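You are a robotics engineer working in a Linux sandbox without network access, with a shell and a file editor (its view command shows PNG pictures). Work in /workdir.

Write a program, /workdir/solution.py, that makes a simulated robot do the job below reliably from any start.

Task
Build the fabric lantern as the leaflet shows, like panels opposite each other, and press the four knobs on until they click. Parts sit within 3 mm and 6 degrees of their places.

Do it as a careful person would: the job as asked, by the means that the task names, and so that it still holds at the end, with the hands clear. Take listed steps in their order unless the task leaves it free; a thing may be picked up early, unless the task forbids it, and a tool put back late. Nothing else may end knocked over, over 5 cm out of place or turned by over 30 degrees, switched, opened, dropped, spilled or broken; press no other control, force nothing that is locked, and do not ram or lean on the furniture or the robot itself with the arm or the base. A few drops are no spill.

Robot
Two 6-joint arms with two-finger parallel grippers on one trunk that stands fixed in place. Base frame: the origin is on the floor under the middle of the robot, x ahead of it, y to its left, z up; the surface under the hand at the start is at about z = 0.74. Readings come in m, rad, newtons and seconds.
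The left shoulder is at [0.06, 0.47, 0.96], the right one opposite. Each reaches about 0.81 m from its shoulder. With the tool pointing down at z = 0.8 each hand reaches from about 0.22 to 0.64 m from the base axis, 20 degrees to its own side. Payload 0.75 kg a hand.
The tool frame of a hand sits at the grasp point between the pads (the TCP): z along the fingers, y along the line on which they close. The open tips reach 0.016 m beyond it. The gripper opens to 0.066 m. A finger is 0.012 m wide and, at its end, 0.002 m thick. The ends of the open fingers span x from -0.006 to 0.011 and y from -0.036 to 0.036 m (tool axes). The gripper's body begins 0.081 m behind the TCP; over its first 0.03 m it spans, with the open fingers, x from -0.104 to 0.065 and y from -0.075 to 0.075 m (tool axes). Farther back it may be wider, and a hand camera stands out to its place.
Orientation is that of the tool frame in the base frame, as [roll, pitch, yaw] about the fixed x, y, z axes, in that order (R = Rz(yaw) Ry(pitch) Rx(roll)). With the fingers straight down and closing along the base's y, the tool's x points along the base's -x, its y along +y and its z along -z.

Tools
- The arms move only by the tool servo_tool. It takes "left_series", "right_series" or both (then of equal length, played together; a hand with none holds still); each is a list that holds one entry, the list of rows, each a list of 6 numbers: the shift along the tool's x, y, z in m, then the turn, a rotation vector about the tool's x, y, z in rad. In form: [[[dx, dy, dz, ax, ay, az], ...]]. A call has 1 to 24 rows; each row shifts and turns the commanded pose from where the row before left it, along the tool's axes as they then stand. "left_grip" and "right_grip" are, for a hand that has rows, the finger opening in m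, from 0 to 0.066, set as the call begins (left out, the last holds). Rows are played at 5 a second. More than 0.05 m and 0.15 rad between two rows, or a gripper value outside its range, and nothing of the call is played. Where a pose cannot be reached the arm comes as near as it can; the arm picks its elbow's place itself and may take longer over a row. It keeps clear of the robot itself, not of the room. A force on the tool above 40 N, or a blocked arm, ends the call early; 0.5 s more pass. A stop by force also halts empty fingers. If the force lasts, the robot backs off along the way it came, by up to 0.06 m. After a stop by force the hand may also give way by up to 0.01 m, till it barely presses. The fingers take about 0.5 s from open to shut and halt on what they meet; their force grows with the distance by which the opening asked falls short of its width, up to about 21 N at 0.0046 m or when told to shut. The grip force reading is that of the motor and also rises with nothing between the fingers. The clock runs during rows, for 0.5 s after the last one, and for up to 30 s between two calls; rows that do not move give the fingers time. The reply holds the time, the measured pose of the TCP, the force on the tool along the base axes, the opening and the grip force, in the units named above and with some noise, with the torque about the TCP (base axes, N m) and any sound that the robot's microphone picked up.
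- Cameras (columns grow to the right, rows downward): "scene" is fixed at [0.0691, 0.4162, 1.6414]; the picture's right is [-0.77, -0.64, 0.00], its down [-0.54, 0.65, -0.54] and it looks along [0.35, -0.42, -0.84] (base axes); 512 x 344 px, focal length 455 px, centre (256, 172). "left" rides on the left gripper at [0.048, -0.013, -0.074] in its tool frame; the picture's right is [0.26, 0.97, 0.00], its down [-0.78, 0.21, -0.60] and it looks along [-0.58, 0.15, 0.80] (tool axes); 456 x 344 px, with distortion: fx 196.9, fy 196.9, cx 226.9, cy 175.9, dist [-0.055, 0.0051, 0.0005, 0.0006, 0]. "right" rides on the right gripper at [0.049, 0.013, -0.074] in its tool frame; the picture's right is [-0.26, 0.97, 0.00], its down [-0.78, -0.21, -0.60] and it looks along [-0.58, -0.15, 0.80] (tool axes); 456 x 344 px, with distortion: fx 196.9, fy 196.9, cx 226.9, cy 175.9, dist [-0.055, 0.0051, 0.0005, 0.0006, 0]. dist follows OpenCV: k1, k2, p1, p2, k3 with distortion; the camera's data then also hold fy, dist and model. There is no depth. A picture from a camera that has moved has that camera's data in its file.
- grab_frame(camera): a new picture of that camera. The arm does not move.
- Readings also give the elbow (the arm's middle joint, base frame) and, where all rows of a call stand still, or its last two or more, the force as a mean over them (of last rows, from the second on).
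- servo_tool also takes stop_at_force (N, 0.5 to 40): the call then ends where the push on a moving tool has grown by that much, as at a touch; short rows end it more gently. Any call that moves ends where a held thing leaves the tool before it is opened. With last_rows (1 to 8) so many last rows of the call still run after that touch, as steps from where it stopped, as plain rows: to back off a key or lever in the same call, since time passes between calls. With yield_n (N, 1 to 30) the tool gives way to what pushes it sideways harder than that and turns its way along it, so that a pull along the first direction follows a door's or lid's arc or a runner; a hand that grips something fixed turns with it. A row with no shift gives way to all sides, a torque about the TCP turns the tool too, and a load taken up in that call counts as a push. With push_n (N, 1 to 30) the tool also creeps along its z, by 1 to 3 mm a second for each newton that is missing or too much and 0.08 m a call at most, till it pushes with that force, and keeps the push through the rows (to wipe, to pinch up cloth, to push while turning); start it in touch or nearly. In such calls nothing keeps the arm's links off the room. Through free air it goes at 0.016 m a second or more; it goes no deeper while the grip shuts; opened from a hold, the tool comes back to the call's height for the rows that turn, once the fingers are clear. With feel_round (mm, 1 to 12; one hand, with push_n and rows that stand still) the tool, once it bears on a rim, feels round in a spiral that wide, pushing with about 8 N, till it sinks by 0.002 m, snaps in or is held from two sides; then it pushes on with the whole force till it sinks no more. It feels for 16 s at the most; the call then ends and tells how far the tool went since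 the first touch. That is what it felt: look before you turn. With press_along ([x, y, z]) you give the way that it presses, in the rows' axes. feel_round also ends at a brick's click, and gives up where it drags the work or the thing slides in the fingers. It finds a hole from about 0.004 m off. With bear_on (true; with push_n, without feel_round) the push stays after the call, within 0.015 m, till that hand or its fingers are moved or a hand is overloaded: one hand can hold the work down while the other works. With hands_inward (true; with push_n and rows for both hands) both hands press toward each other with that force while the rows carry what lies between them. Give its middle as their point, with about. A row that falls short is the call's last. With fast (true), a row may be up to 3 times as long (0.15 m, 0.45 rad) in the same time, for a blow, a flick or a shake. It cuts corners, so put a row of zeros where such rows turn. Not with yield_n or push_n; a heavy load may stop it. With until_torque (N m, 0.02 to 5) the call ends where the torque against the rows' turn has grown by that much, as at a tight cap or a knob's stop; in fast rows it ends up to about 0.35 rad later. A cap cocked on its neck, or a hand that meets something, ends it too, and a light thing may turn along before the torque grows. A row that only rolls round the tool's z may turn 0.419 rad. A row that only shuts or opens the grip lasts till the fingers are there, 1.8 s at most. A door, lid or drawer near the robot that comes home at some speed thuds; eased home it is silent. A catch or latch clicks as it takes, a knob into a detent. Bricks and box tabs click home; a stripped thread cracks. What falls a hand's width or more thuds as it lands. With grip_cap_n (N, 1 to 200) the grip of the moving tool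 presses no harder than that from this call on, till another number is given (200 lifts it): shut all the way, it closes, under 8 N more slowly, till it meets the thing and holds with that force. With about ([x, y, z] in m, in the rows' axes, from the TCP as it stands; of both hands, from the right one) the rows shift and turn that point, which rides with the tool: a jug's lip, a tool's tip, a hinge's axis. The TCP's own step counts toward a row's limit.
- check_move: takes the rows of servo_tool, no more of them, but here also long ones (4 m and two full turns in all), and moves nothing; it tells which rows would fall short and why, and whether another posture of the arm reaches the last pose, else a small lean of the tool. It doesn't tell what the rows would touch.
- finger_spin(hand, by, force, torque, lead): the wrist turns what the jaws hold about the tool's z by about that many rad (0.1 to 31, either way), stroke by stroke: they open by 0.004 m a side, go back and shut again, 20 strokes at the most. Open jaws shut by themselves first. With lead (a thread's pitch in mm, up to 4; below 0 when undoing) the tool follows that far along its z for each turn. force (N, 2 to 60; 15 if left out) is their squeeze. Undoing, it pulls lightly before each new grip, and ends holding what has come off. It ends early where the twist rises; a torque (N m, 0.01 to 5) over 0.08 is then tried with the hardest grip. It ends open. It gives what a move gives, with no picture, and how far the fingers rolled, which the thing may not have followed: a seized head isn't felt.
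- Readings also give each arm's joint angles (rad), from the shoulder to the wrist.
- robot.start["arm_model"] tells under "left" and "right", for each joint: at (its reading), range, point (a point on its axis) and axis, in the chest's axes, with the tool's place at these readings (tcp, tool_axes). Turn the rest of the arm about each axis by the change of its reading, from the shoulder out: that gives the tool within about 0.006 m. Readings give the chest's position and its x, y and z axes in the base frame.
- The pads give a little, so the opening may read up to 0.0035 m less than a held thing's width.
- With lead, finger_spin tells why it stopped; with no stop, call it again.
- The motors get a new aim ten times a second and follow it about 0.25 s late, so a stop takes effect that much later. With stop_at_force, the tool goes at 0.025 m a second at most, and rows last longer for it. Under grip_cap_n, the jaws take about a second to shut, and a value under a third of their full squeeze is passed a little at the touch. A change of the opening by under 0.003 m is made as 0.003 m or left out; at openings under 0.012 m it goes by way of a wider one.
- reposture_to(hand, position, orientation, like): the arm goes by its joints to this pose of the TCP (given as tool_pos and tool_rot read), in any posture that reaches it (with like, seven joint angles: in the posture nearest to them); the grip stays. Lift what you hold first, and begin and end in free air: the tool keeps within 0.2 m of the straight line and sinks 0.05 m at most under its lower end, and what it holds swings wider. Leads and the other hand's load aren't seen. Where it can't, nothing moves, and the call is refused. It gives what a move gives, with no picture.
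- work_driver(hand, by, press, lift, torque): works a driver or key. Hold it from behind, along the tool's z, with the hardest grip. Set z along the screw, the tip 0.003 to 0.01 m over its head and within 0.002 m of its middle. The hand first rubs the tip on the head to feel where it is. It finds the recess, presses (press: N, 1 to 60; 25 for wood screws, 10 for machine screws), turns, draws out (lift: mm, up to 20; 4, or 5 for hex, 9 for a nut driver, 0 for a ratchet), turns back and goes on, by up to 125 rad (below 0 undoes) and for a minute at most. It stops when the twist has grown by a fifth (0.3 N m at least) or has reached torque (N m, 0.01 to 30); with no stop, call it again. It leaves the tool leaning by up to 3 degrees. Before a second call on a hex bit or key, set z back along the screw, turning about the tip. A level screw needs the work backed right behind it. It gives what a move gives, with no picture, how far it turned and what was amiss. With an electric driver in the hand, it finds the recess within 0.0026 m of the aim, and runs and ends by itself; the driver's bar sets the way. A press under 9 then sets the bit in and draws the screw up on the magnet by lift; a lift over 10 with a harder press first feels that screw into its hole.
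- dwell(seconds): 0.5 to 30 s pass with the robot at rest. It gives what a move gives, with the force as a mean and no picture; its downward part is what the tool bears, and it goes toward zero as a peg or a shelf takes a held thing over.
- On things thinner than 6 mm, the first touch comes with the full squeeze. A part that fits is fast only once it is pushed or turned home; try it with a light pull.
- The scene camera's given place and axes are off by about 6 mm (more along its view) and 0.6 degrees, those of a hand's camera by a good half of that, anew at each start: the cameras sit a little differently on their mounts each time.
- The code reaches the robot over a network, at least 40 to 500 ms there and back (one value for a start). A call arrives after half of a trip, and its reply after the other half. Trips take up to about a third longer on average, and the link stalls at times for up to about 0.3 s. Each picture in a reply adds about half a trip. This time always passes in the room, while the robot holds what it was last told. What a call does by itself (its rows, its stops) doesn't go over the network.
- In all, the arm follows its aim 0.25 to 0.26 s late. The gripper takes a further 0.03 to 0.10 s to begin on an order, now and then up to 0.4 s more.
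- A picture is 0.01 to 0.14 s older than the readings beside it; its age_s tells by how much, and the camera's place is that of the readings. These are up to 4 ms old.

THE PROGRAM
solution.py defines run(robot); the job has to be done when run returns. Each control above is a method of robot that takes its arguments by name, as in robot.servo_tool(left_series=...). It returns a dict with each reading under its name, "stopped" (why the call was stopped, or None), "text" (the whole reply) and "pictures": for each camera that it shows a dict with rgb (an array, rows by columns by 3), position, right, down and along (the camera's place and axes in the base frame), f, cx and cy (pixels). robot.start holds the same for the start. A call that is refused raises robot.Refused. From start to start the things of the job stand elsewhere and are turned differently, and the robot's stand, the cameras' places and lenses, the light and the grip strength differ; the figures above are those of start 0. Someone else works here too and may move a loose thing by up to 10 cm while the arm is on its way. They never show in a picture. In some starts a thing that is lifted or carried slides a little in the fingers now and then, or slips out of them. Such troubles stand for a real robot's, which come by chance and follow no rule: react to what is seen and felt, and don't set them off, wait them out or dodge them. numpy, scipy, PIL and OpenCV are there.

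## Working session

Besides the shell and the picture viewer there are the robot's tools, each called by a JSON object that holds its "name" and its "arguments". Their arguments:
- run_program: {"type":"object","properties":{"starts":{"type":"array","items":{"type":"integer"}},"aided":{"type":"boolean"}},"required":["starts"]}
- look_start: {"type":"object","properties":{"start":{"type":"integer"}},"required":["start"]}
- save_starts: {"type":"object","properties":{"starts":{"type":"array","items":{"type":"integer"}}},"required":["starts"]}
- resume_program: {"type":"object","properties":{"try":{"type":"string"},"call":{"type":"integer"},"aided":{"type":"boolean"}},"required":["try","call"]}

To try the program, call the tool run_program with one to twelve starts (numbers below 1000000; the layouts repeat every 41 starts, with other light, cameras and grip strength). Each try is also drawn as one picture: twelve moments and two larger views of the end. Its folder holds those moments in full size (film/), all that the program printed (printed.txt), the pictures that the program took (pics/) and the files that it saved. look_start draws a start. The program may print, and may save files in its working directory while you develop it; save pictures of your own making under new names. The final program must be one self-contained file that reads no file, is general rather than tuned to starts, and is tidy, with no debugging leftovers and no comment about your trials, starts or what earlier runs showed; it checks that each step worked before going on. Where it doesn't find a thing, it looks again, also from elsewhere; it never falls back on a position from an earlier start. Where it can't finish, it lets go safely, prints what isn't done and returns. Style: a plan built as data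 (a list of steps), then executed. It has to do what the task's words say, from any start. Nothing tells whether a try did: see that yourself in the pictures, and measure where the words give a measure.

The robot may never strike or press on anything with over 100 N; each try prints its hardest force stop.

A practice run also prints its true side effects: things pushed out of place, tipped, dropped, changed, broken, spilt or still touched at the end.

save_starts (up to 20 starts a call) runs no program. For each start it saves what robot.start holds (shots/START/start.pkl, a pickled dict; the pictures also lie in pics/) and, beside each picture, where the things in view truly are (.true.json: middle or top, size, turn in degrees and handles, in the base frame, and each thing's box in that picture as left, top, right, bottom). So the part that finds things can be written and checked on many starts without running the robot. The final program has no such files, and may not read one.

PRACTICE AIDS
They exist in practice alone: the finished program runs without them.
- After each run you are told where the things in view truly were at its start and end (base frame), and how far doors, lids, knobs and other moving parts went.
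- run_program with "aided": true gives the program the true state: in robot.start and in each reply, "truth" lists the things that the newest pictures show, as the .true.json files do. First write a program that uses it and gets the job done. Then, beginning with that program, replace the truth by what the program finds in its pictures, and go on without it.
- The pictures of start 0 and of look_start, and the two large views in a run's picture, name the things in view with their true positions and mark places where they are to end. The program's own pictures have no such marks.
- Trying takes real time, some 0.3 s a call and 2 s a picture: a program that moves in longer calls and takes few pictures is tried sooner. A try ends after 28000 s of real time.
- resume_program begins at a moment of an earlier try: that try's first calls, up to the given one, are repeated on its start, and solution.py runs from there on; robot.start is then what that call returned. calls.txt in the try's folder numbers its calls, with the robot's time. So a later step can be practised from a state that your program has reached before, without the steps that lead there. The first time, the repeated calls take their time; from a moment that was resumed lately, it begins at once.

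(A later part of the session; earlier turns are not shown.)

View /workdir/v/a.png

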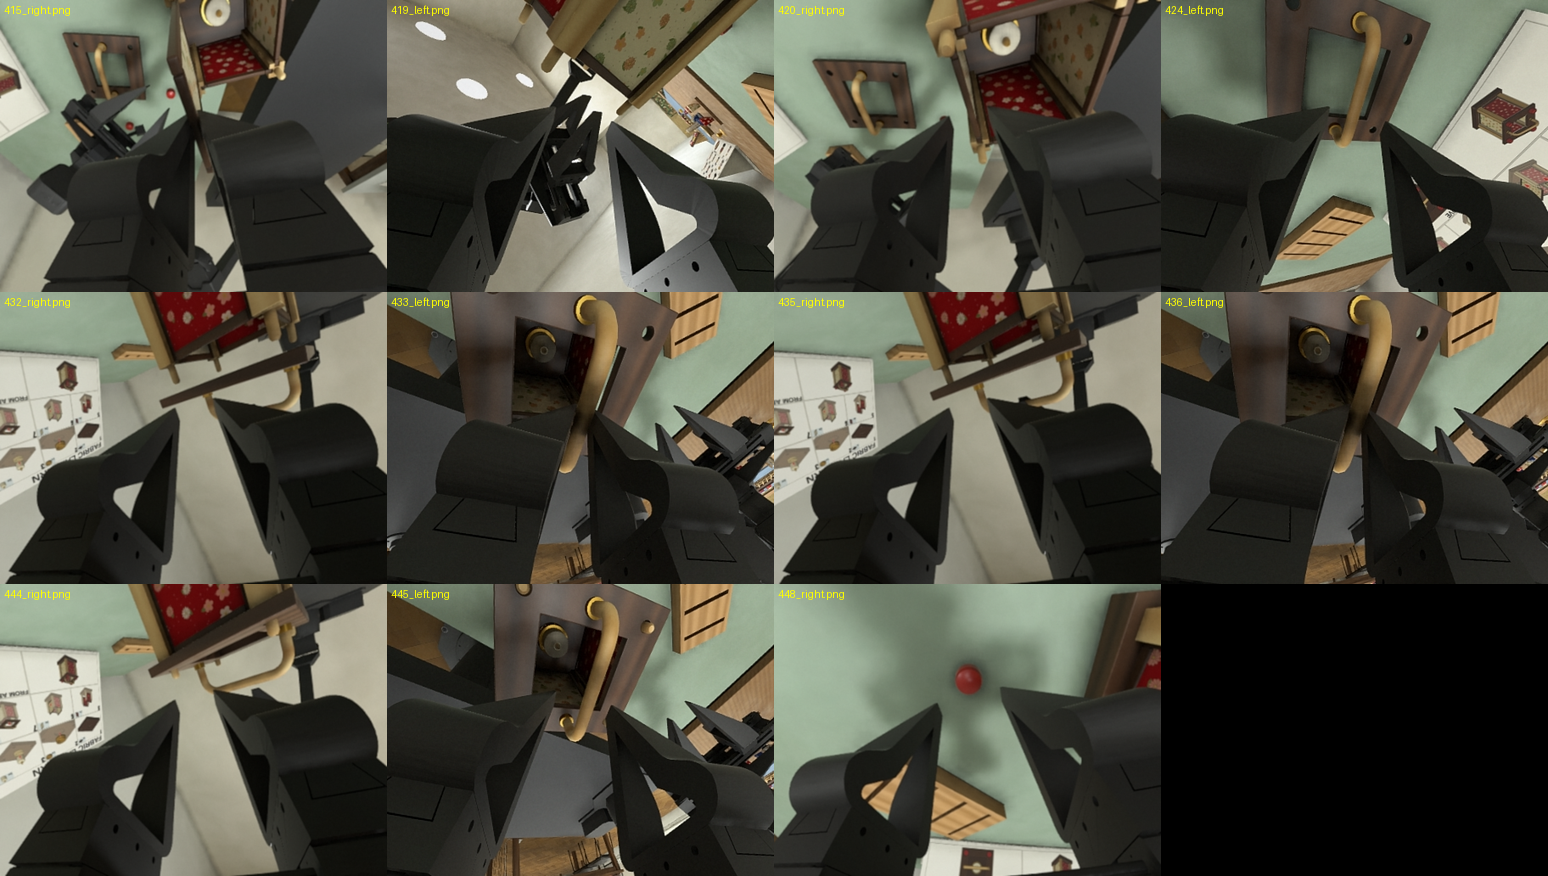

